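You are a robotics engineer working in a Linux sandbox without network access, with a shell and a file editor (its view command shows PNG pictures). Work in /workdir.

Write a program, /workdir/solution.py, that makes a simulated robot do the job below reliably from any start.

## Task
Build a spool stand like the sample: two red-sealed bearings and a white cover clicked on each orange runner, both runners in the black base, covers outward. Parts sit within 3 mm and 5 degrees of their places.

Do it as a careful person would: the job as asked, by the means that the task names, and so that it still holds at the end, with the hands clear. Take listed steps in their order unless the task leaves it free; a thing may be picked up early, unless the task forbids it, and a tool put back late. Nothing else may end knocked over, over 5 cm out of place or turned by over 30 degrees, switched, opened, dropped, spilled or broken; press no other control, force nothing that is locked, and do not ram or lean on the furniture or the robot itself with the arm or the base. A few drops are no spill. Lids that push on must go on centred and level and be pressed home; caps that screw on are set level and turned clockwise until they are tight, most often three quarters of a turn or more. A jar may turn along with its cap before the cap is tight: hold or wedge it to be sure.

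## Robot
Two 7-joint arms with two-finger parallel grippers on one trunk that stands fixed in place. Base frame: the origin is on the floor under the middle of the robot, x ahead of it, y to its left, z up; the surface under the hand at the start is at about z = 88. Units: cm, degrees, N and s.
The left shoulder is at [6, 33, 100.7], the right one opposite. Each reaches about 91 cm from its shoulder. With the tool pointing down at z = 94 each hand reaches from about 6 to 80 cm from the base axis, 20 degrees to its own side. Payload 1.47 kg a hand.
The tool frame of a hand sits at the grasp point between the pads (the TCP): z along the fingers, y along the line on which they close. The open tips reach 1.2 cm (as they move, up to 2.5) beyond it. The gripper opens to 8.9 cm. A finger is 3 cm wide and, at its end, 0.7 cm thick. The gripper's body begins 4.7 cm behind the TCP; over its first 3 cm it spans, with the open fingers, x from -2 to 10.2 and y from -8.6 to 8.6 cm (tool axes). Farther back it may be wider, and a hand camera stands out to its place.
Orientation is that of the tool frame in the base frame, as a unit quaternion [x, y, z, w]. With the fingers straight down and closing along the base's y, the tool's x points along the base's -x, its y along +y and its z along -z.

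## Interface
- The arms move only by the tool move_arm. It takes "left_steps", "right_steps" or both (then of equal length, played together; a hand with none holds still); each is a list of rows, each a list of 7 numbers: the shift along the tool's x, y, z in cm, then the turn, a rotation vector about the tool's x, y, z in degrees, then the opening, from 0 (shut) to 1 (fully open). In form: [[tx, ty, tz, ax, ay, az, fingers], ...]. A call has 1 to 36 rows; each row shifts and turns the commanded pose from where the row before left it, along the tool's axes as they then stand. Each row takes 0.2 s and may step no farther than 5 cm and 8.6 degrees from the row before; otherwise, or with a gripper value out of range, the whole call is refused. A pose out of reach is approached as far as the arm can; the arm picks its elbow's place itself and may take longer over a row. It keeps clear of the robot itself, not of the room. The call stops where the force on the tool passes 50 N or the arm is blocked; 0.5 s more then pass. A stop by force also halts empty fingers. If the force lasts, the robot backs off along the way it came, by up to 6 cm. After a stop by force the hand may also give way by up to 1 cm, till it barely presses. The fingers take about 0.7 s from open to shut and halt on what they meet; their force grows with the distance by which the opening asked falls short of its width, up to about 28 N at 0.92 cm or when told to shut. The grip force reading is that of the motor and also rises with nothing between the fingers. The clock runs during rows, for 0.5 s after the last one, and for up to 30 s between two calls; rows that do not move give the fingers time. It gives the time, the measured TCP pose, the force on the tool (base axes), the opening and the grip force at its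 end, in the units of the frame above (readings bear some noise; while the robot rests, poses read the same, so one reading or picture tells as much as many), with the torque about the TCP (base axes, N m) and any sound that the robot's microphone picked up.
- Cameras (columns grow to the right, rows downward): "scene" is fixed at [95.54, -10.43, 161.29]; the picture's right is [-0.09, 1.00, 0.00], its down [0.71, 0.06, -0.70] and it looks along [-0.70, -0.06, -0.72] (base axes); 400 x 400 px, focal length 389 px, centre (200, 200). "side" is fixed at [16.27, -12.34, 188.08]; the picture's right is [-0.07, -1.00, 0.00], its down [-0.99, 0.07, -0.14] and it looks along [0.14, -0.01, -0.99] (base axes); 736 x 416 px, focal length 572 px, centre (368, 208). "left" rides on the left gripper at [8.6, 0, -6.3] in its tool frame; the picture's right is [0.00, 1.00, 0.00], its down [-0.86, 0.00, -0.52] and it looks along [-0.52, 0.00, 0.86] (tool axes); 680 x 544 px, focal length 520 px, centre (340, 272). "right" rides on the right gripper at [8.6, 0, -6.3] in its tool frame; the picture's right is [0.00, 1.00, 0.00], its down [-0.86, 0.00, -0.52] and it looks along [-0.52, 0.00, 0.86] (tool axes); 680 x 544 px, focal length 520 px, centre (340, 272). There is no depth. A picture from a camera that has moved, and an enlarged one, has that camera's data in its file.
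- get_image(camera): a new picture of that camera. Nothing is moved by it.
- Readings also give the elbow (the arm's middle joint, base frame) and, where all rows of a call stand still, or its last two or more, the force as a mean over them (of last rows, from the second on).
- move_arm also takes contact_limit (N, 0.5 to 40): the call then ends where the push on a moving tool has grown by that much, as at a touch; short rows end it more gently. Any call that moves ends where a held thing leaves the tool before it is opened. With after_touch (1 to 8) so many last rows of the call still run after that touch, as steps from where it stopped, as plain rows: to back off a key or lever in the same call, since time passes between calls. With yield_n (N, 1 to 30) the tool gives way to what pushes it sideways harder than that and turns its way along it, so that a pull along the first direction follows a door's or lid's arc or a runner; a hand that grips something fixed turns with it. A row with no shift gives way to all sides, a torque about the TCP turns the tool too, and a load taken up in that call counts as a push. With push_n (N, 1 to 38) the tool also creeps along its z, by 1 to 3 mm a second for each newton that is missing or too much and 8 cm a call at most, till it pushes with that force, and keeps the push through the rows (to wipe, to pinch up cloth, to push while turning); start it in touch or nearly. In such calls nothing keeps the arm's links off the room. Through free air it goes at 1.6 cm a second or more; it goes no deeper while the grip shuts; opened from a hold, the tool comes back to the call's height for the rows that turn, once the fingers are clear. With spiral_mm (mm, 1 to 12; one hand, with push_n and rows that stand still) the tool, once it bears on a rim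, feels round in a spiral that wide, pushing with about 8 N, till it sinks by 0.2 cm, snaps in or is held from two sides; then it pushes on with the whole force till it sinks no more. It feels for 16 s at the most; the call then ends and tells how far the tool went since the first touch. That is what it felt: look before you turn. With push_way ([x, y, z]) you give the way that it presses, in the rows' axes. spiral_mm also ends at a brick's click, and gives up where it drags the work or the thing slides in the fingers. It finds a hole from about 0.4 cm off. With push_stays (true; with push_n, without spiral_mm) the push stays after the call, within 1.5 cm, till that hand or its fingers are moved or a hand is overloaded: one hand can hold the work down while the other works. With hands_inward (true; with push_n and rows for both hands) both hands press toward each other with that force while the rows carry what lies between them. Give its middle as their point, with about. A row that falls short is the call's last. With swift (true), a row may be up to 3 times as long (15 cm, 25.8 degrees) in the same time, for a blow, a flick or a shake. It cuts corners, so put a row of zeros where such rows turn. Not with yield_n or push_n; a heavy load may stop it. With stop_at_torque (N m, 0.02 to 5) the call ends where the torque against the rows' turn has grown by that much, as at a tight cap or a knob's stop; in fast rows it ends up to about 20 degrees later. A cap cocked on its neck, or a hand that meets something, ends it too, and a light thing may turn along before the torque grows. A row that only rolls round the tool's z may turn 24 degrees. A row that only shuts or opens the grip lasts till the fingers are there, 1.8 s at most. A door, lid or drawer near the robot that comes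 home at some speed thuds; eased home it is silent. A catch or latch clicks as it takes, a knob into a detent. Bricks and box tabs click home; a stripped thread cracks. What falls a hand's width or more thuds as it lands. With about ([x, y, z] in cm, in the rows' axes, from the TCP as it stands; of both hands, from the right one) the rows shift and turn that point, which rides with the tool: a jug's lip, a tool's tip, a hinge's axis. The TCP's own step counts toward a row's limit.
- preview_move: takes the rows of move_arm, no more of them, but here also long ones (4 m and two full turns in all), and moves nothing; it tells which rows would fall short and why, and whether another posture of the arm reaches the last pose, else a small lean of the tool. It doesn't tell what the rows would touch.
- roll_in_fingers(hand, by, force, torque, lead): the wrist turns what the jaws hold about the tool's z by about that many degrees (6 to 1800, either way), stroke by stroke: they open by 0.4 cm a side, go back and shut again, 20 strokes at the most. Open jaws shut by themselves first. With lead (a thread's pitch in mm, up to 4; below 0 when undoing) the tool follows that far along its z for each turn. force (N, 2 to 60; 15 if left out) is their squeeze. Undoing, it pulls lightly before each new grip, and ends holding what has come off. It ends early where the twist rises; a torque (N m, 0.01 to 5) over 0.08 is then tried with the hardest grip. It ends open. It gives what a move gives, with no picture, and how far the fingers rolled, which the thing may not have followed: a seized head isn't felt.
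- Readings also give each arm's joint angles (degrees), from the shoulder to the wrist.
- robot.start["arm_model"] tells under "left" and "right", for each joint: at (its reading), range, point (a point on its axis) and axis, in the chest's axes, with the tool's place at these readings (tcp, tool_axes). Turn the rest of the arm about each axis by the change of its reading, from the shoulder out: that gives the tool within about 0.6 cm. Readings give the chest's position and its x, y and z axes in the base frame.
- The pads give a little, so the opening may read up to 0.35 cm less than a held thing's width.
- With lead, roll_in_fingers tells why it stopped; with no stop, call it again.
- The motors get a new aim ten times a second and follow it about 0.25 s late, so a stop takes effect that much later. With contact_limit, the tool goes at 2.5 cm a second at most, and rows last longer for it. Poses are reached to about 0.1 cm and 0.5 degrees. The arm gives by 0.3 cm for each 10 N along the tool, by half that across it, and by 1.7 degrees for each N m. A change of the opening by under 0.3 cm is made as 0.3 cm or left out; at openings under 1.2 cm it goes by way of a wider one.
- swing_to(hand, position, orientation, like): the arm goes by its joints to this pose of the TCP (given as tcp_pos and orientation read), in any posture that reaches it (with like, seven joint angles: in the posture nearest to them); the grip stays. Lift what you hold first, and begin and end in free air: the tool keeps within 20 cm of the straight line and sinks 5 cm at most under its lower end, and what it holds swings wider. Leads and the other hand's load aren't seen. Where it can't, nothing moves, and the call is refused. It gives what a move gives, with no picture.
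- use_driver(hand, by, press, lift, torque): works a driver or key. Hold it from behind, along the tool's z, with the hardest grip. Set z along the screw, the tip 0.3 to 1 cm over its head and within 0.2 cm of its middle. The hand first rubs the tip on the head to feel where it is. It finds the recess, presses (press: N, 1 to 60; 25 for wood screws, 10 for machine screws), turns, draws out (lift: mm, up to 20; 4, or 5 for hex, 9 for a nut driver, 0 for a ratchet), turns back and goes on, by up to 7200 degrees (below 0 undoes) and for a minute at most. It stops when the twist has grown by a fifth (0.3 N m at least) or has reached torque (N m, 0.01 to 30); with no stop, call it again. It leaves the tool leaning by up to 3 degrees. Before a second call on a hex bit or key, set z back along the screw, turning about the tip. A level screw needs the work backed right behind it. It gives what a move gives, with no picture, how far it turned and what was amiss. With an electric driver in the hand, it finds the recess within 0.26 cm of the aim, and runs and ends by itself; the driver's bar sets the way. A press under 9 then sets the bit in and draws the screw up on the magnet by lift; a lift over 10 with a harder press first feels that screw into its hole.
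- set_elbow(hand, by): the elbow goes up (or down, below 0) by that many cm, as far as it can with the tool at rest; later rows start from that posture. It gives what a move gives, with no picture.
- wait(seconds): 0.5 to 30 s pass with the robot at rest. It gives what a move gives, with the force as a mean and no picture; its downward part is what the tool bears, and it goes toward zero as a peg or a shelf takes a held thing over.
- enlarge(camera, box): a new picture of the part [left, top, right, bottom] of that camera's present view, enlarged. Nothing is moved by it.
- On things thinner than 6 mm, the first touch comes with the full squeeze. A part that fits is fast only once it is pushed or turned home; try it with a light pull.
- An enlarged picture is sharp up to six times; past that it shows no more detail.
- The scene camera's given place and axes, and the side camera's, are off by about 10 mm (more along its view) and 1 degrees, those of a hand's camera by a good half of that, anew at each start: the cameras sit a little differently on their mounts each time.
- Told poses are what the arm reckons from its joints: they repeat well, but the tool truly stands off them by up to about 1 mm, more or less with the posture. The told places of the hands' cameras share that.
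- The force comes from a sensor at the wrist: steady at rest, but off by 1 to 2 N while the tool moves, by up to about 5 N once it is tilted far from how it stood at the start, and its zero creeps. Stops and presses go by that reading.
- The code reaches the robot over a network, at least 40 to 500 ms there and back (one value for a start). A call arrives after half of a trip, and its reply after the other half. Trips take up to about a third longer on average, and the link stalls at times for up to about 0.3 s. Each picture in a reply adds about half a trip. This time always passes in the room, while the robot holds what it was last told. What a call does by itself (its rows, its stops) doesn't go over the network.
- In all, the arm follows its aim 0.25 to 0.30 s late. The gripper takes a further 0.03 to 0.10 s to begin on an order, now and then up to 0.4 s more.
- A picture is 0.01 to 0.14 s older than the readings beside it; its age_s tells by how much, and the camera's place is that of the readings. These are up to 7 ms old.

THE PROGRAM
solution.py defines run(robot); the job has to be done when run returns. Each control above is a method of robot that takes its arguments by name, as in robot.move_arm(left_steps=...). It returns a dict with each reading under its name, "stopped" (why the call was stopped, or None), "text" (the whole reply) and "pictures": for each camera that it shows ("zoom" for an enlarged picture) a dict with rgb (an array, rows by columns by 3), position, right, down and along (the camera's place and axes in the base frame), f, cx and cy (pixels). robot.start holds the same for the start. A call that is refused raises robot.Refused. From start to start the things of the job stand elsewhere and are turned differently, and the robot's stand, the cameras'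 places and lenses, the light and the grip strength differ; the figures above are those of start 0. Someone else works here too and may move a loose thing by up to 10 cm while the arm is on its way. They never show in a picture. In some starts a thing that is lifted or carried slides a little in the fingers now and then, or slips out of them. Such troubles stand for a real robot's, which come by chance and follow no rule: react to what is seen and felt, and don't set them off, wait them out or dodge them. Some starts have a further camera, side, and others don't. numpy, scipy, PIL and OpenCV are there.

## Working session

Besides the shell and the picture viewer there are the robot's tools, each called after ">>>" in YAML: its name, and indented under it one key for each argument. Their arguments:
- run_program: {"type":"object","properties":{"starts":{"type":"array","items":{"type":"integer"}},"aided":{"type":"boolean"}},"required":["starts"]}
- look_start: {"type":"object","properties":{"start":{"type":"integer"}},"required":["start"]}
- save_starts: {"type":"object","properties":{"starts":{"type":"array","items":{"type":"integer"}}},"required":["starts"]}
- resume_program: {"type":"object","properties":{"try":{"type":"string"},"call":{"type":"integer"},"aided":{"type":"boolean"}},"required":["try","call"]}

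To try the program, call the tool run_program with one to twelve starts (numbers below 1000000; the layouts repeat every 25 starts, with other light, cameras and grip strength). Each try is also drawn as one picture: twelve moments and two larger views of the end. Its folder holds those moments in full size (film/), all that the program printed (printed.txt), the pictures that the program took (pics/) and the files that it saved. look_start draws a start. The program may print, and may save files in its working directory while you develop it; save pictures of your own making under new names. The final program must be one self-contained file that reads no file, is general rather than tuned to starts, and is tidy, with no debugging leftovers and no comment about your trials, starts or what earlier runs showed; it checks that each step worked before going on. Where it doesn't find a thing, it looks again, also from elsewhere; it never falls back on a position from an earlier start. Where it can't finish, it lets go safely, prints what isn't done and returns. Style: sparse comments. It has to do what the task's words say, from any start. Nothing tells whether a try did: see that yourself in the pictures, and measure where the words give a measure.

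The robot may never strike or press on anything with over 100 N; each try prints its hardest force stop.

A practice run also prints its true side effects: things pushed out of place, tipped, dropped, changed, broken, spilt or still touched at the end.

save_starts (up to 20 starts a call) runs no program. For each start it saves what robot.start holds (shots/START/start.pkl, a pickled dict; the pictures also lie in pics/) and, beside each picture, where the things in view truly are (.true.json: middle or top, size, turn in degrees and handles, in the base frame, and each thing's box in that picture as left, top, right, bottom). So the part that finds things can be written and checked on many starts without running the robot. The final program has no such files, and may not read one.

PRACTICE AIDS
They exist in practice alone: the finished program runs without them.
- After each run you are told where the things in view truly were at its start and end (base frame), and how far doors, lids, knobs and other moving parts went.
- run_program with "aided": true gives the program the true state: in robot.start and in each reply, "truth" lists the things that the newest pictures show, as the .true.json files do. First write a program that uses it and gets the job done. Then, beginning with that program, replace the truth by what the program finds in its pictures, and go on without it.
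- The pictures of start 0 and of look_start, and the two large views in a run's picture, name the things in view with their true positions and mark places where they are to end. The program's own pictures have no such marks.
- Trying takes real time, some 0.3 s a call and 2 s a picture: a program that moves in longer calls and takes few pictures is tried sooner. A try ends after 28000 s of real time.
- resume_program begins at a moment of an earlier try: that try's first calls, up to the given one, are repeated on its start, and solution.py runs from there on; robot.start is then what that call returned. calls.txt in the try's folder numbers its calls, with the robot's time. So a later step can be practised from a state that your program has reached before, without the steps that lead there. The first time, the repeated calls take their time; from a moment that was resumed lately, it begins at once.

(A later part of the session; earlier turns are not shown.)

```bash
cd /workdir && cat src/a_geom.py src/z_dev.py
```

```text
"""Builds a spool stand: bearings and a cover on each runner, both runners upright in the base.

Units are cm, degrees and N. Poses are 4 x 4 matrices in the robot's base frame.
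"""
import contextlib
import copy
import functools
import itertools

import cv2
import numpy as np
from scipy import ndimage
from scipy.optimize import least_squares
from scipy.spatial import ConvexHull
from scipy.spatial.distance import cdist
from scipy.spatial.transform import Rotation

inv = np.linalg.inv
norm = np.linalg.norm


class Trouble(Exception):
    """A step did not work."""


class Hindered(Trouble):
    """A hand could not do as it was told."""


# ---------------------------------------------------------------- poses

def frame(rotation=np.eye(3), origin=(0, 0, 0)):
    pose = np.eye(4)
    pose[:3, :3], pose[:3, 3] = rotation, origin
    return pose


def shift(x=0.0, y=0.0, z=0.0):
    return frame(origin=(x, y, z))


def twist(vector):
    """Pose from a shift and a rotation vector."""
    return frame(cv2.Rodrigues(np.radians(np.asarray(vector[3:], float)))[0], vector[:3])


def turn(x=0.0, y=0.0, z=0.0):
    return twist((0, 0, 0, x, y, z))


def rotvec(pose):
    return Rotation.from_matrix(pose[:3, :3]).as_rotvec(degrees=True)


def apply(pose, points):
    return np.asarray(points, float) @ pose[:3, :3].T + pose[:3, 3]


def raised(pose, by):
    return shift(z=by) @ pose


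def heading(vector):
    return np.degrees(np.arctan2(vector[1], vector[0]))


def wrap(angle):
    return (angle + 180) % 360 - 180


def angle_between(a, b):
    return np.degrees(np.arctan2(norm(np.cross(a, b)), np.dot(a, b)))


DOWN = turn(y=180)
UP = np.array([0.0, 0.0, 1.0])
TABLE = 88.0


# ---------------------------------------------------------------- shapes of the parts
# Runner and cover: x along the part, y from the edge that meets the base, z out of the lower face.

PLATE, WIDTH, TONGUE, PEG_TOP, COVER_SEAT, RIB = 0.8, 3.68, 1.15, 2.2, 1.6, 0.3
AXLES, MIDDLE_PEG = ((-4.215, 2.95), (4.215, 2.95)), (0.0, 1.1)
BEARING_RADIUS, BEARING_HEIGHT, BEARING_SEAT = 1.1, 0.7, 0.85
BASE_HEIGHT, SLOT_OFFSET = 1.5, 1.35
THICKNESS = COVER_SEAT + PLATE + RIB
ON_PEG_AND_TONGUE = 142


def circle(centre, radius, count=24):
    angles = np.arange(count) * 2 * np.pi / count
    return np.asarray(centre) + radius * np.c_[np.cos(angles), np.sin(angles)]


def rectangle(x0, x1, y0, y1):
    return np.array([(x0, y0), (x1, y0), (x1, y1), (x0, y1)], float)


def level(outline, z):
    return np.c_[outline, np.full(len(outline), z)]


def prism(outline, z0, z1):
    return np.vstack([level(outline, z0), level(outline, z1)])


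class Shape:
    """Convex solids, and closed curves on their faces, each with its colour."""

    def __init__(self, solids, marks=()):
        self.solids, self.marks = list(solids), list(marks)
        self.points = np.vstack([points for _, points in self.solids])
        self.centre = (self.points.min(0) + self.points.max(0)) / 2

    def at(self, pose):
        return Shape([(colour, apply(pose, points)) for colour, points in self.solids],
                     [(colour, apply(pose, points), pose[:3, :3] @ face, side)
                      for colour, points, face, side in self.marks])

    def laid(self, pose, table, roll=0):
        """The pose set down on the table, with this roll about its length; with None, tilted as it is."""
        lying = frame(pose[:3, :3]) if roll is None else turn(z=heading(pose[:3, 0])) @ turn(x=roll)
        x, y, _ = apply(pose, self.centre) - apply(lying, self.centre)
        return shift(x, y, table - apply(lying, self.points)[:, 2].min()) @ lying

    def plain(self):
        return Shape(('steel', points) for _, points in self.solids)

    def __add__(self, other):
        return Shape(self.solids + other.solids, self.marks + other.marks)


def plate_outline():
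    half = np.array([(5.6, 0), (5.6, 2.25), (5.42, 2.99), (4.9, 3.5), (4.43, WIDTH)])
    return np.vstack([half, half[::-1] * (-1, 1)])


def creases(outline, z0, z1):
    return [('crease', level(outline, z1), UP, 1), ('crease', level(outline, z0), -UP, 1)]


def runner_shape():
    tongue = np.vstack([prism(rectangle(-2.5, 2.5, 0.15 - TONGUE, 0.3), 0, PLATE),
                        prism(rectangle(-2.35, 2.35, -TONGUE, 0), 0.15, PLATE - 0.15)])
    pegs = [np.vstack([prism(circle(at, 0.38), PLATE, PEG_TOP - 0.12), level(circle(at, 0.3), PEG_TOP)])
            for at in (*AXLES, MIDDLE_PEG)]
    block = prism(rectangle(-2.58, 2.58, 0.2, 1.98), PLATE, COVER_SEAT)
    return Shape([('orange', points) for points in (prism(plate_outline(), 0, PLATE), tongue, block, *pegs)],
                 creases(plate_outline(), 0, PLATE))


def cover_shape():
    rib = prism(rectangle(-2.3, 2.3, 2.0, 2.3), PLATE, PLATE + RIB)
    holes = [('hole', level(circle(at, 0.4), z), face, 1)
             for at in (*AXLES, MIDDLE_PEG) for z, face in ((PLATE, UP), (0, -UP))]
    return Shape([('white', prism(plate_outline(), 0, PLATE)), ('white', rib)],
                 holes + creases(plate_outline(), 0, PLATE))


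def bearing_shape():
    seals = [('red', level(circle((0, 0), radius, 48), z), face, side)
             for radius, side in ((0.915, 1), (0.595, -1)) for z, face in ((BEARING_HEIGHT, UP), (0, -UP))]
    return Shape([('steel', prism(circle((0, 0), BEARING_RADIUS), 0, BEARING_HEIGHT))], seals)


def base_shape():
    corners = np.vstack([circle(at, 0.6, 16) for at in rectangle(-5.6, 5.6, -3.4, 3.4)])
    slots = [level(rectangle(-2.53, 2.53, y - 0.42, y + 0.42), BASE_HEIGHT) for y in (-SLOT_OFFSET, SLOT_OFFSET)]
    return Shape([('black', prism(corners, 0, BASE_HEIGHT))], [('hole', slot, UP, 1) for slot in slots])


SHAPES = {'runner': runner_shape(), 'cover': cover_shape(), 'bearing': bearing_shape(), 'base': base_shape()}


class Part:
    """A loose part, with whatever has been mounted on it."""

    def __init__(self, kind, pose=None):
        self.kind, self.pose = kind, pose
        self.mounted = {}
        self.fastened = self.lost = self.fallen = False
        self.search = 0.25 if kind == 'bearing' else 1.0

    @property
    def shape(self):
        return sum((part.shape.at(SEATS[seat]) for seat, part in self.mounted.items()), SHAPES[self.kind])

    @property
    def centre(self):
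        return apply(self.pose, SHAPES[self.kind].centre)

    @property
    def rests(self):
        """The ways in which it may lie."""
        if self.kind in ('bearing', 'base') or not self.fallen:
            return [np.eye(4)]
        others = (90, -90) if self.fastened else (ON_PEG_AND_TONGUE,) if self.kind == 'runner' else ()
        return [turn(x=angle) for angle in (0, 180, *others)]

    @property
    def askew(self):
        """Whether it stands on edge or rests on something else."""
        lowest, upright = apply(self.pose, self.shape.points)[:, 2].min(), self.pose[2, 2]
        return self.fallen and (-0.97 < upright < 0.993 or lowest > TABLE + 0.55)

    def fall(self):
        self.lost = self.fallen = True
        self.pose = shift(*self.centre[:2], TABLE) @ turn(z=heading(self.pose[:3, 0]))

    def settle(self, table):
        """Takes it to rest on the table; face down it may lie tilted, on the rib."""
        self.fallen = self.pose[2, 2] < 0
        self.pose = self.shape.laid(self.pose, table, None if self.fallen else 0)

    def limited(self, freedom):
        """A bearing's turn about its own axis does not show."""
        return np.array(freedom) * (1, 1, 1, 1, 1, self.kind != 'bearing')

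    @property
    def colours(self):
        own = {'runner': 'orange', 'cover': 'bright', 'bearing': 'red', 'base': 'black'}[self.kind]
        return (own, 'bright') if 'cover' in self.mounted else (own,)


SEATS = {
    'axle 1': shift(*AXLES[0], BEARING_SEAT),
    'axle 2': shift(*AXLES[1], BEARING_SEAT),
    'cover': shift(z=COVER_SEAT),
    'slot 1': shift(0, PLATE / 2 - SLOT_OFFSET, BASE_HEIGHT) @ turn(x=90),
    'slot 2': turn(z=180) @ shift(0, PLATE / 2 - SLOT_OFFSET, BASE_HEIGHT) @ turn(x=90),
}


def tip_reach(opening):
    """How far the finger tips stand beyond the TCP; the fingers swing on 5.5 cm links."""
    return np.sqrt(5.5 ** 2 - (opening / 2 - 0.9) ** 2) - 3.0


def finger_shape(opening):
    inner, tip = opening / 2, tip_reach(opening)
    return Shape(('steel', prism(rectangle(-1.6, 1.6, side * inner, side * (inner + thick)), -4.0, end))
                 for side in (-1, 1) for thick, end in ((0.75, tip), (1.4, tip - 1.8)))




# ---- development hooks
import pickle, time, sys, traceback
np.set_printoptions(suppress=True, precision=2, linewidth=200)
_log = open('log.txt', 'w'); _views = []; _fits = []; _print = print
def print(*a):
    _print(*a, file=_log, flush=True)
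    if str(a[0]).startswith(('Setback', 'Not', 'Done')): _print(*a)
def _f(T): return f"({T[0,3]:.2f},{T[1,3]:.2f},{T[2,3]:.2f} y{heading(T[:3,0]):.1f} t{angle_between(T[:3,2],UP):.1f})"
def _d(a):
    if isinstance(a, Arm): return a.side[0].upper()
    if isinstance(a, Part): return a.kind + _f(a.pose)
    if isinstance(a, Grip): return f'grip(w{a.width:.2f} lean{a.lean} x{a.tool[0,3]:.1f})'
    if isinstance(a, np.ndarray) and a.shape == (4, 4): return _f(a)
    return a if isinstance(a, str) else ''
_call = Link.__call__; _n = [0]; _over = [-99]; _chains = {}
def _c(self, control, **k):
    r = _call(self, control, **k); _n[0] += 1
    if control in ('move_arm', 'swing_to', 'set_elbow'):
        for h in ('left', 'right'):
            if h + '_steps' in k or k.get('hand') == h:
                ex = {a: v for a, v in r.items() if not a.startswith(('left', 'right', 'chest', 'stopped')) and a not in ('text', 'pictures', 'truth', 'time', 'stops so far')}
                st = r['stopped'] or ''
                st = 'TOUCH' if 'as much as was asked' in st else st[:130]
                T = frame(Rotation.from_quat(r[h+'_orientation']).as_matrix(), r[h+'_tcp_pos']); j = r[h+'_joint angles']
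                _over[0] = max(_over[0], _chains[h].overhang(np.array(j)) if h == 'right' else -99)
                if any('leant' in a or 'touch' in a for a in ex): _print('LEANT', _n[0], ex)
                print(f"      #{_n[0]} {r['time']} {control[:5]} {h[0]} {_f(T)} F{r[h+'_wrist_force']} w{r[h+'_grip_width']} j7={j[6]:.0f} e{r[h+'_elbow'][1]:.0f},{r[h+'_elbow'][2]:.0f}", k.get('contact_limit', k.get('push_n', '')), st, ex or '')
                if not r['stopped'] and any(w in r['text'] for w in ('short', 'commanded')): print('      TEXT', [l[:260] for l in r['text'].split('\n') if 'short' in l or 'commanded' in l or 'reach' in l])
    if 'truth' in r and r['truth'] and control in ('get_image',): _truth[0] = r['truth']
    return r
_truth = [None]
Link.__call__ = _c
def _wrap(cls, name):
    fn = getattr(cls, name)
    def w(self, *a, **k):
        print('>', name, *[_d(x) for x in a]); out = fn(self, *a, **k)
        if name in ('calibrate',): print('  cam', a[0].correction[:3, 3], rotvec(a[0].correction), 'table', round(a[0].table, 3))
        if name == 'take_stock': print('  edge', self.floor.edge, *[_d(p) for p in self.parts]); cv2.imwrite('floor.png', np.uint8(np.minimum(self.relief().heights * 16, 255))[::-1, ::-1])
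        return out
    setattr(cls, name, w)
for _m in 'take_stock calibrate pick put_down drag search mount click_cover find put_aside hand_over place_base stand_up bring_near turn_over straighten free_ends slide_free'.split():
    if hasattr(Builder, _m): _wrap(Builder, _m)
_view = Workshop.view
def _v(self, arm, *a, **k):
    v = _view(self, arm, *a, **k); v.n = _n[0]; return v
Workshop.view = _v
_best = best_fit
def best_fit(view, shape, guesses, *a, **k):
    fit = _best(view, shape, guesses, *a, **k); who = sys._getframe(1).f_code.co_name
    if who != 'detect' and hasattr(view, 'n'):
        d = inv(guesses[0]) @ fit.pose
        print(f'    fit#{view.n} {who} {_f(fit.pose)} d{d[:3,3]}{rotvec(d)} s{fit.score:.2f} n{fit.count}')
        im = cv2.cvtColor(np.asarray(view.picture['rgb'], np.uint8), cv2.COLOR_RGB2BGR)
        for u in view.project(apply(fit.pose, visible_edges(view, shape, fit.pose)[0])): cv2.circle(im, tuple(int(x) for x in np.rint(u)), 1, (255, 0, 0), -1)
        if fit.count:
            for u in fit.targets: cv2.circle(im, tuple(int(x) for x in np.rint(u)), 1, (0, 255, 0), -1)
        cv2.imwrite(f'fit{view.n:04d}.jpg', im, [1, 88])
        _fits.append(dict(n=view.n, who=who, pic={**view.picture, 'rgb': cv2.imencode('.png', np.asarray(view.picture['rgb'], np.uint8))[1]}, pose=view.pose, wood=view.wood, blockers=(view.blockers.solids,), shape=(shape.solids, shape.marks), guesses=guesses, a=a, k=k, out=fit.pose))
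    return fit
_sits = Builder.sits
def _s(self, view, holder, seat, item):
    out = _sits(self, view, holder, seat, item); print('    sits', seat, out, *_last); _last.clear(); return out
Builder.sits = _s
_last = []; _init = Fit.__init__
def _i(self, view, shape, guess, *a, **k):
    _init(self, view, shape, guess, *a, **k)
    if sys._getframe(1).f_code.co_name == 'sits':
        d = inv(guess) @ self.pose; _last.append(f's{self.score:.2f} n{self.count} d{apply(d, shape.centre) - shape.centre}{norm(rotvec(d)):.1f}')
Fit.__init__ = _i
def _judge(truth):
    T = truth['things'] if isinstance(truth, dict) else truth
    by = lambda n: [t for t in T if t['name'] == n]
    if not by('stand base'): return _print('JUDGE no base')
    b = by('stand base')[0]; B = inv(shift(*b['centre'][:2], 88) @ turn(z=b['yaw'])); out = []
    for n, want in (('runner', (0, 2.05, 2.77)), ('runner cover', (0, 3.1, 3.34)), ('red-sealed bearing', (4.215, 2.15, 4.45))):
        out.append([round(float(norm(abs(apply(B, t['centre'])) - want)), 2) for t in by(n)])
    _print('JUDGE', out)
import os
_start = int(os.getcwd().split('start')[-1]) if 'start' in os.getcwd() else 0
_rng = np.random.default_rng(_start); _held = {}
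_drops = {'fastened': 1 + _start % 9, 'cover': int(_rng.integers(1, 8)), 'bearing': int(_rng.integers(1, 14)), 'runner': int(_rng.integers(1, 5)), 'base': int(_rng.integers(1, 5))} if 1000 <= _start < 2000 else {}
_move = Arm.move
def _m(self, *a, **k):
    out = _move(self, *a, **k)
    if self.load:
        key = 'fastened' if self.load.fastened else self.load.kind
        _held[key] = _held.get(key, 0) + 1
        if _held[key] == _drops.get(key):
            print('FORCED', key, _d(self.load)); o = self.asked_opening
            self.set_opening(self.opening + 1.5); self.set_opening(o); self.check_load()
    return out
Arm.move = _m
_explore = Workshop.explore
def _e(self):
    _explore(self)
    if 3000 <= _start < 4000:
        part = min(self.all('runner' if _start % 2 else 'cover'), key=lambda p: norm(p.centre[:2] - (45, 0)))
        aside = self.put_aside
        def mirrored(arm):
            arm.hold = arm.hold @ shift(z=PLATE) @ turn(y=180); aside(arm)
        self.put_aside = mirrored
        for _ in range(3):
            try:
                if not part.lost: self.turn_over(part)
            except Trouble as t: print('Setback in flip', t)
        del self.put_aside
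        print('FORCED flip done')
Workshop.explore = _e
_run = run
def run(robot):
    _chains.update(right=Chain(robot.start, 'right'), left=Chain(robot.start, 'left'))
    try:
        _run(robot)
        r = robot.get_image(camera='scene')
        if 'truth' in r: _judge(r['truth'])
    except Exception: print('Not: crash', traceback.format_exc()[-900:])
    finally: pickle.dump(_fits[-60:], open('fits.pkl', 'wb')); _print('calls', _n[0], 'cpu', round(time.process_time()), 'overhang', round(_over[0], 1))
```

```bash
cd /workdir && cat src/b_vision.py
```

```text
# ---------------------------------------------------------------- seeing

ON_TABLE = (3, 3, 0.1, 0, 0, 30)
FLUSH = (3, 3, 0.02, 0, 0, 30)
ANYHOW = (3, 3, 1.5, 10, 10, 30)


def ramp(values, zero, one):
    return np.clip((values - zero) / (one - zero), 0, 1)


def told_pose(picture):
    axes = np.column_stack([picture[key] for key in ('right', 'down', 'along')])
    return frame(Rotation.from_matrix(axes).as_matrix(), picture['position'])


class Camera:
    """The lens of a picture, set at a pose, with the things that may stand in its view."""

    def __init__(self, picture, pose, blockers):
        self.pose, self.blockers = pose, blockers
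        self.f, self.middle = picture['f'], np.array([picture['cx'], picture['cy']]) - 0.5
        self.size = np.array(np.shape(picture['rgb'])[1::-1])

    def project(self, points, camera=None):
        local = apply(inv(self.pose if camera is None else camera), points)
        return self.middle + self.f * local[..., :2] / np.maximum(local[..., 2:], 0.5)

    def depth(self, points):
        return apply(inv(self.pose), points)[..., 2]

    def on_plane(self, pixels, z):
        rays = np.c_[(pixels - self.middle) / self.f, np.ones(len(pixels))] @ self.pose[:3, :3].T
        return self.pose[:3, 3] + rays * (z - self.pose[2, 3]) / np.minimum(rays[:, 2:], -0.05)

    def scale(self, point):
        return self.f / max(self.depth(point), 1.0)

    def inside(self, pixels, margin=0):
        return np.all((pixels >= margin) & (pixels <= self.size - 1 - margin), -1)

    def mask(self, shape):
        mask = np.zeros(self.size[::-1], np.uint8)
        for _, points in shape.solids:
            if self.depth(points).min() > 1:
                cv2.fillConvexPoly(mask, cv2.convexHull(np.rint(self.project(points)).astype(np.int32)), 1)
        return mask > 0

    def first_hits(self, solids, pixels):
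        """For each pixel's ray, the depth and the colour of the nearest solid."""
        rays = np.c_[(pixels - self.middle) / self.f, np.ones(len(pixels))]
        depth, colours = np.full(len(pixels), np.inf), np.full(len(pixels), '', 'U6')
        to_camera = inv(self.pose)
        for colour, points in solids:
            faces = ConvexHull(apply(to_camera, points)).equations
            slope = rays @ faces[:, :3].T
            cut = -faces[:, 3] / np.where(abs(slope) < 1e-9, 1e-9, slope)
            enter, leave = np.where(slope < 0, cut, 0).max(1), np.where(slope >= 0, cut, np.inf).min(1)
            hit = (enter < leave) & (enter < depth)
            depth[hit], colours[hit] = enter[hit], colour
        return depth, colours

    def share_seen(self, shape, pose):
        """How much of the shape lies in the picture and behind nothing."""
        grid = np.array(list(itertools.product(np.linspace(0.04, 0.96, 7), np.linspace(0.1, 0.9, 4), (0.2, 0.9))))
        points = apply(pose, shape.points.min(0) + grid * np.ptp(shape.points, axis=0))
        pixels = self.project(points)
        free = self.first_hits(self.blockers.solids, pixels)[0] > self.depth(points) - 0.5
        return np.mean(self.inside(pixels, 12) & free)


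def smoothed(picture):
    return cv2.GaussianBlur(np.asarray(picture['rgb'], np.float32), (0, 0), 0.8) + 6


def tones_of(rgb):
    """Red against green, green against blue, and brightness, all as logarithms."""
    return np.log(rgb) @ np.float32([[1, 0, 0], [-1, 1, 1], [0, -1, 0]])


def wood_tone(pictures):
    """The warmest colour that fills a good share of the pictures."""
    tones = np.concatenate([tones_of(smoothed(picture)[::4, ::4]) for picture in pictures])
    warmth = tones[..., :2].sum(-1)
    low, high = np.percentile(warmth, (75, 90))
    return np.median(tones[(warmth > low) & (warmth < high)], 0)


class View(Camera):
    """A hand camera's picture, with colours judged against the wood of the table."""

    def __init__(self, picture, correction, blockers, wood):
        self.picture, self.told = picture, told_pose(picture)
        super().__init__(picture, self.told @ correction, blockers)
        rgb = smoothed(picture)
        tones, (red, green, blue) = tones_of(rgb), cv2.split(rgb)
        woody = np.all(abs(tones - wood)[..., :2] < (0.11, 0.12), -1)
        self.wood = np.median(tones[woody][::7], 0) if woody.mean() > 0.12 else wood
        warm, yellow, light = cv2.split(tones - self.wood)
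        grey = ramp(warm + yellow, -0.1, -0.26)
        self.likeness = {
            'orange': ramp(warm, 0.15, 0.35) * ramp(yellow, -0.02, 0.1),
            'red': ramp(warm - yellow, 0.15, 0.33) * ramp(yellow, 0.08, -0.02),
            'white': grey * ramp(light, -1.25, -0.95),
            'black': np.maximum(grey * ramp(light, 0.0, -0.3), ramp(light, -0.6, -0.9)),
            'bright': grey * ramp(light, -0.45, -0.2),
            'wood': ramp(abs(warm - 0.03), 0.14, 0.08) * ramp(abs(yellow - 0.03), 0.18, 0.1) * (light > -1.1),
        }
        self.lit, self.channels = light > -0.65, np.log([red, green, blue])
        # Linear mixes that vanish on the surroundings, so that shadows do not shift an edge.
        self.signal = {
            'orange': red - np.exp(self.wood[0]) * green,
            'red': red - green,
            'white': blue - 0.7 * np.exp(-self.wood[0] - self.wood[1]) * red,
            'black': -40 * np.log(red),
            'hole': -40 * np.log(green),
            'crease': 40 * np.log(red),
        }

    def behind(self, shapes):
        """The same view, with these shapes in its way as well."""
        view = copy.copy(self)
        view.blockers = sum(shapes, self.blockers)
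        return view

    def sample(self, image, pixels):
        pixels = np.asarray(pixels, np.float32)
        grid = pixels.reshape(len(pixels), -1, 2)
        values = cv2.remap(image, grid, None, cv2.INTER_LINEAR, borderMode=cv2.BORDER_REPLICATE)
        return values.reshape(pixels.shape[:-1])


def along_curve(points, pixels, spacing):
    """Evenly spread points of a closed convex curve, and the outward normals of its picture."""
    sides = np.roll(pixels, -1, 0) - pixels
    lengths = norm(sides, axis=1) + 1e-9
    ends = np.cumsum(lengths)
    count = max(int(ends[-1] / spacing), 12)
    places = (np.arange(count) + 0.5) * ends[-1] / count
    side = np.searchsorted(ends, places)
    rest = ((ends[side] - places) / lengths[side])[:, None]
    sense = np.sign(np.sum(pixels[:, 0] * sides[:, 1] - pixels[:, 1] * sides[:, 0]))
    normals = sense * sides[side, ::-1] * (1, -1) / lengths[side, None]
    return points[side] * rest + np.roll(points, -1, 0)[side] * (1 - rest), normals


def visible_edges(view, shape, pose, fine=True):
    """Points of the shape at which the picture should change colour: points, normals, colours."""
    placed = shape.at(pose)
    spacing = np.clip(0.12 * view.scale(placed.centre), 2.5, 8)
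    curves = []
    for colour, points in placed.solids:
        if colour != 'steel':
            pixels = view.project(points)
            hull = cv2.convexHull(pixels.astype(np.float32), returnPoints=False)[:, 0]
            curves.append((*along_curve(points[hull], pixels[hull], spacing), colour))
    for colour, points, face, side in placed.marks:
        if (fine or colour == 'red') and angle_between(face, view.pose[:3, 3] - points[0]) < 68:
            points, normals = along_curve(points, view.project(points), 0.7 * spacing)
            curves.append((points, side * normals, colour))
    if not curves:
        return np.zeros((0, 3)), np.zeros((0, 2)), np.zeros(0, 'U6')
    points, normals = (np.vstack([curve[i] for curve in curves]) for i in (0, 1))
    colours = np.concatenate([[colour] * len(spread) for spread, _, colour in curves])
    pixels = view.project(points)
    probes = np.vstack([pixels + reach * normals for reach in (-2, 1, 3, 7)])
    depth, behind = (a.reshape(4, -1) for a in view.first_hits(placed.solids + view.blockers.solids, probes))
    hidden = (depth < view.depth(points) - 0.3) & (behind != colours)
    blends = (behind[1:] == colours) | ((behind[1:] == 'steel') & (colours == 'white'))
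    keep = view.inside(pixels, 5) & ~hidden[:3].any(0) & ~blends[:2].any(0)
    # A side face that shows only as a thin strip has two edges that cannot be told apart.
    crease, same = colours == 'crease', behind[1:] == behind[0]
    strip = crease & same[0] & ~same[2]
    beside = (cdist(pixels, pixels[strip]) < 8) & (normals @ normals[strip].T > 0.95)
    keep &= ~beside.any(1) & (~crease | same.all(0))
    return apply(inv(pose), points[keep]), normals[keep], colours[keep]


def find_edges(view, pixels, normals, colours, reach):
    """How far along each normal the picture's edge lies; NaN where there is none."""
    steps = np.arange(-int(reach) - 6, int(reach) + 6.1, 0.5)
    lines, across = pixels[:, None] + steps[:, None] * normals[:, None], normals[:, None, ::-1] * (1.5, -1.5)
    offsets = np.full(len(pixels), np.nan)

    def fall(image, rows):
        signal = sum(view.sample(image, lines[rows] + k * across[rows]) for k in (-1, 0, 1)) / 3
        return -ndimage.gaussian_filter1d(signal, 1.5, axis=1, order=1)

    def note_peaks(rows, strength, allowed):
        peak = np.where(allowed, strength, -np.inf).argmax(1).clip(1, len(steps) - 2)
        before, top, after = (strength[np.arange(len(rows)), peak + k] for k in (-1, 0, 1))
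        found = np.any(allowed, -1) & (top >= before) & (top >= after) & (top > 0.5)
        exact = steps[peak] + 0.25 * (after - before) / np.maximum(2 * top - before - after, 1e-6)
        offsets[rows[found]] = exact[found]

    for colour in set(colours):
        rows = np.flatnonzero(colours == colour)
        strength, allowed = fall(view.signal[colour], rows), abs(steps) <= min(reach, 5)
        if colour in view.likeness:
            likeness = view.sample(view.likeness[colour], lines[rows])
            change = ndimage.correlate1d(likeness, np.r_[np.ones(8), 0, -np.ones(8)] / 8, axis=1, mode='nearest')
            score = change * (abs(steps) <= reach) * (1 - 0.3 * abs(steps) / reach)
            allowed = (abs(steps - steps[score.argmax(1), None]) <= 3) & (score.max(1, keepdims=True) > 0.25)
        note_peaks(rows, abs(strength) if colour == 'crease' else strength, allowed)
    # In shade or gloss a colour is lost; close to the expected place any clear edge will do.
    rows = np.flatnonzero(np.isnan(offsets) & (colours != 'red') & (colours != 'crease'))
    if reach < 6 and len(rows):
        note_peaks(rows, 30 * norm([fall(channel, rows) for channel in view.channels], axis=0), abs(steps) <= 3)
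    return offsets


class Fit:
    """The pose at which a shape's edges match a picture.

    freedom gives the expected error of the guess along and about `axes`; 0 holds that part fixed.
    """

    def __init__(self, view, shape, guess, freedom=ON_TABLE, axes=np.eye(3), search=1.0):
        self.view, self.shape, self.pose, self.score, self.count = view, shape, guess, 0.0, 0
        pivot = frame(axes, apply(guess, shape.centre))
        local, freedom = inv(pivot) @ guess, np.array(freedom, float)
        scale = view.scale(pivot[:3, 3])
        state = np.zeros(6)

        def posed(values):
            return pivot @ twist(values * freedom) @ local

        for part in (1, 0.7, 0.35, 0.15, 0, 0) if search else (0, 0, 0):
            reach = max(part * search * scale, 4)
            points, normals, colours = visible_edges(view, shape, posed(state), reach < 6 and part < 0.3)
            if len(points) < 12:
                return
            pixels = view.project(apply(posed(state), points))
            offsets = find_edges(view, pixels, normals, colours, reach)
            seen = np.isfinite(offsets)
            if seen.sum() < 10:
                return
            points, normals, targets = points[seen], normals[seen], (pixels + offsets[:, None] * normals)[seen]

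            def misses(values):
                return np.sum((view.project(apply(posed(values), points)) - targets) * normals, 1)

            miss = misses(state)
            slopes = np.column_stack([(misses(state + 1e-3 * unit) - miss) / 1e-3 for unit in np.eye(6)])
            for softness in (1, 0.5, 0.3, 0.2, 0.15):
                weighted = slopes.T * 0.3 / (1 + (miss / (softness * reach)) ** 2) * (4 / reach) ** 2
                state -= np.linalg.solve(weighted @ slopes + np.eye(6), weighted @ miss + state)
                miss = misses(state)
        close = abs(miss) < max(1.3, 0.035 * scale)
        weights = np.where(colours == 'crease', 0.3, 1.0)
        self.pose, self.count, self.score = posed(state), int(close.sum()), weights[seen][close].sum() / weights.sum()
        self.points, self.normals, self.targets = points[close], normals[close], targets[close]

    def merit(self):
        return self.score * min(self.count, 40)

    def convincing(self, least):
        """Most of the shape is in view, its edges match and its faces have the right colours."""
        view, placed = self.view, self.shape.at(self.pose)
        if self.score < least or self.count < 30 or view.share_seen(self.shape, self.pose) < 0.4:
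            return False
        pixels = np.argwhere(view.mask(placed))[::11, ::-1]
        colours = view.first_hits(placed.solids + view.blockers.solids, pixels)[1]
        return all(view.sample(view.likeness[colour], pixels[colours == colour]).mean() > 0.55
                   for colour, share in (('orange', 0.15), ('black', 0.15), ('white', 0.45))
                   if np.mean(colours == colour) > share)

    def stands_alone(self):
        """There is mostly wood around it, so it is no piece of something bigger."""
        view, placed = self.view, self.shape.at(self.pose)
        gap = ndimage.distance_transform_edt(~view.mask(placed)) / view.scale(placed.centre)
        around = (gap > 0.35) & (gap < 1.1) & ~view.mask(view.blockers)
        return around.any() and view.likeness['wood'][around].mean() > 0.65


def best_fit(view, shape, guesses, freedom=ON_TABLE, axes=np.eye(3), search=1.0):
    best = max((Fit(view, shape, guess, freedom, axes, search) for guess in guesses), key=Fit.merit)
    if 0.3 < best.score < 0.8:
        nearby = [best.pose @ shift(*step) for step in circle((0, 0), 0.2, 4)]
        best = max([best] + [Fit(view, shape, guess, freedom, axes, 0) for guess in nearby], key=Fit.merit)
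    return best


def blobs(view, colours, known):
    """Pixel lists of the patches that have one of these colours and belong to no known shape."""
    mask = np.uint8((sum(view.likeness[colour] for colour in colours) > 0.5) & ~view.mask(sum(known, view.blockers)))
    if colours == ('red',):
        mask = cv2.morphologyEx(mask, cv2.MORPH_CLOSE, np.ones((7, 7)))
    else:
        mask = cv2.morphologyEx(mask, cv2.MORPH_OPEN, np.ones((7, 7)))
    count, labels, stats, _ = cv2.connectedComponentsWithStats(mask)
    return [np.argwhere(labels == i)[:, ::-1] for i in range(1, count) if stats[i, cv2.CC_STAT_AREA] > 15]


def detect(view, part, table, freedom=ON_TABLE, rest=np.eye(4), known=()):
    """Fits of all things in the picture that look like this part lying on the table."""
    shape, found = part.shape, []
    lying = apply(rest, shape.points)
    low, high = lying.min(0), lying.max(0)
    middle, length = (low + high) / 2, high[0] - low[0]
    for pixels in blobs(view, part.colours, known):
        spots = view.on_plane(pixels, table + 0.75 * (high[2] - low[2]))[:, :2]
        spread, directions = np.linalg.eigh(np.cov(spots.T))
        if not 0.55 * length < np.sqrt(12 * spread[1]) < 1.3 * length:
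            continue
        yaw = heading(directions[:, 1])
        guesses = [shift(*spots.mean(0), table) @ turn(z=yaw) @ shift(-middle[0], -middle[1], -low[2]) @ rest
                   for yaw in {'bearing': (0,), 'base': (yaw,)}.get(part.kind, (yaw, yaw + 180))]
        fit = best_fit(view, shape, guesses, part.limited(freedom), search=part.search)
        if fit.convincing(0.85 - 0.25 * view.share_seen(shape, fit.pose)):
            found.append(fit)
    return found


def detect_loose(view, table, freedom):
    return [(kind, fit) for kind in SHAPES for fit in detect(view, Part(kind), table, freedom)
            if kind == 'bearing' or fit.stands_alone()]


def grouped(fits, scatter):
    """Sorts fits from one view after another by the thing that they show."""
    groups = []
    for fit in fits:
        gaps = [norm((group[-1].pose - fit.pose)[:2, 3]) if group[-1].shape is fit.shape else np.inf for group in groups]
        if min(gaps, default=np.inf) < scatter:
            groups[np.argmin(gaps)].append(fit)
        else:
            groups.append([fit])
    return groups


def camera_correction(groups, table):
    """The camera's offset on its mount, from fits of resting parts seen from several sides."""
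    def misses(values):
        result = []
        for fits, (x, y, yaw) in zip(groups, values[6:].reshape(-1, 3)):
            pose = shift(x, y, table - fits[0].pose[2, 3]) @ fits[0].pose @ turn(z=yaw)
            for fit in fits:
                flip = turn(z=180 * (pose[:3, 0] @ fit.pose[:3, 0] < 0))
                pixels = fit.view.project(apply(pose @ flip, fit.points), fit.view.told @ twist(values[:6]))
                result.append(np.sum((pixels - fit.targets) * fit.normals, 1))
        return np.concatenate(result + [0.1 * values])

    solved = least_squares(misses, np.zeros(6 + 3 * len(groups)), loss='soft_l1')
    return twist(solved.x[:6]), np.percentile(abs(solved.fun), 90)


def shows_right_face(view, part, pose):
    """An open runner's outline fits from both sides, but only its back is smooth."""
    if part.kind != 'runner' or 'cover' in part.mounted or not part.fallen:
        return True
    grid = np.array(list(itertools.product(np.linspace(-3.2, 3.2, 65), np.linspace(0.7, 2.9, 23), [PLATE / 2])))
    light = view.sample(view.channels[0], view.project(apply(pose, grid))).reshape(65, -1)
    fine, coarse = (ndimage.gaussian_filter(light, blur, mode='nearest') for blur in (1, 3.2))
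    return (np.percentile(abs(fine - coarse), 90) > 0.015) == (apply(inv(pose), view.pose[:3, 3])[2] > 0)


def with_true_face(view, pose):
    """A cover's outline is the same from both sides; only the rib tells which face is up."""
    flipped = pose @ shift(z=PLATE) @ turn(y=180)
    up, down = (pose, flipped) if pose[2, 2] > 0 else (flipped, pose)
    grid = np.array(list(itertools.product(np.linspace(-1.9, 1.9, 21), np.arange(1.55, 2.8, 0.05), [PLATE + RIB / 3])))
    light = view.sample(view.channels[1], view.project(apply(up, grid))).reshape(21, -1)
    profile = np.median(light - ndimage.gaussian_filter1d(light, 5, axis=1, mode='nearest'), 0)
    return up if np.ptp(profile[3:-3]) > 0.04 else down
```

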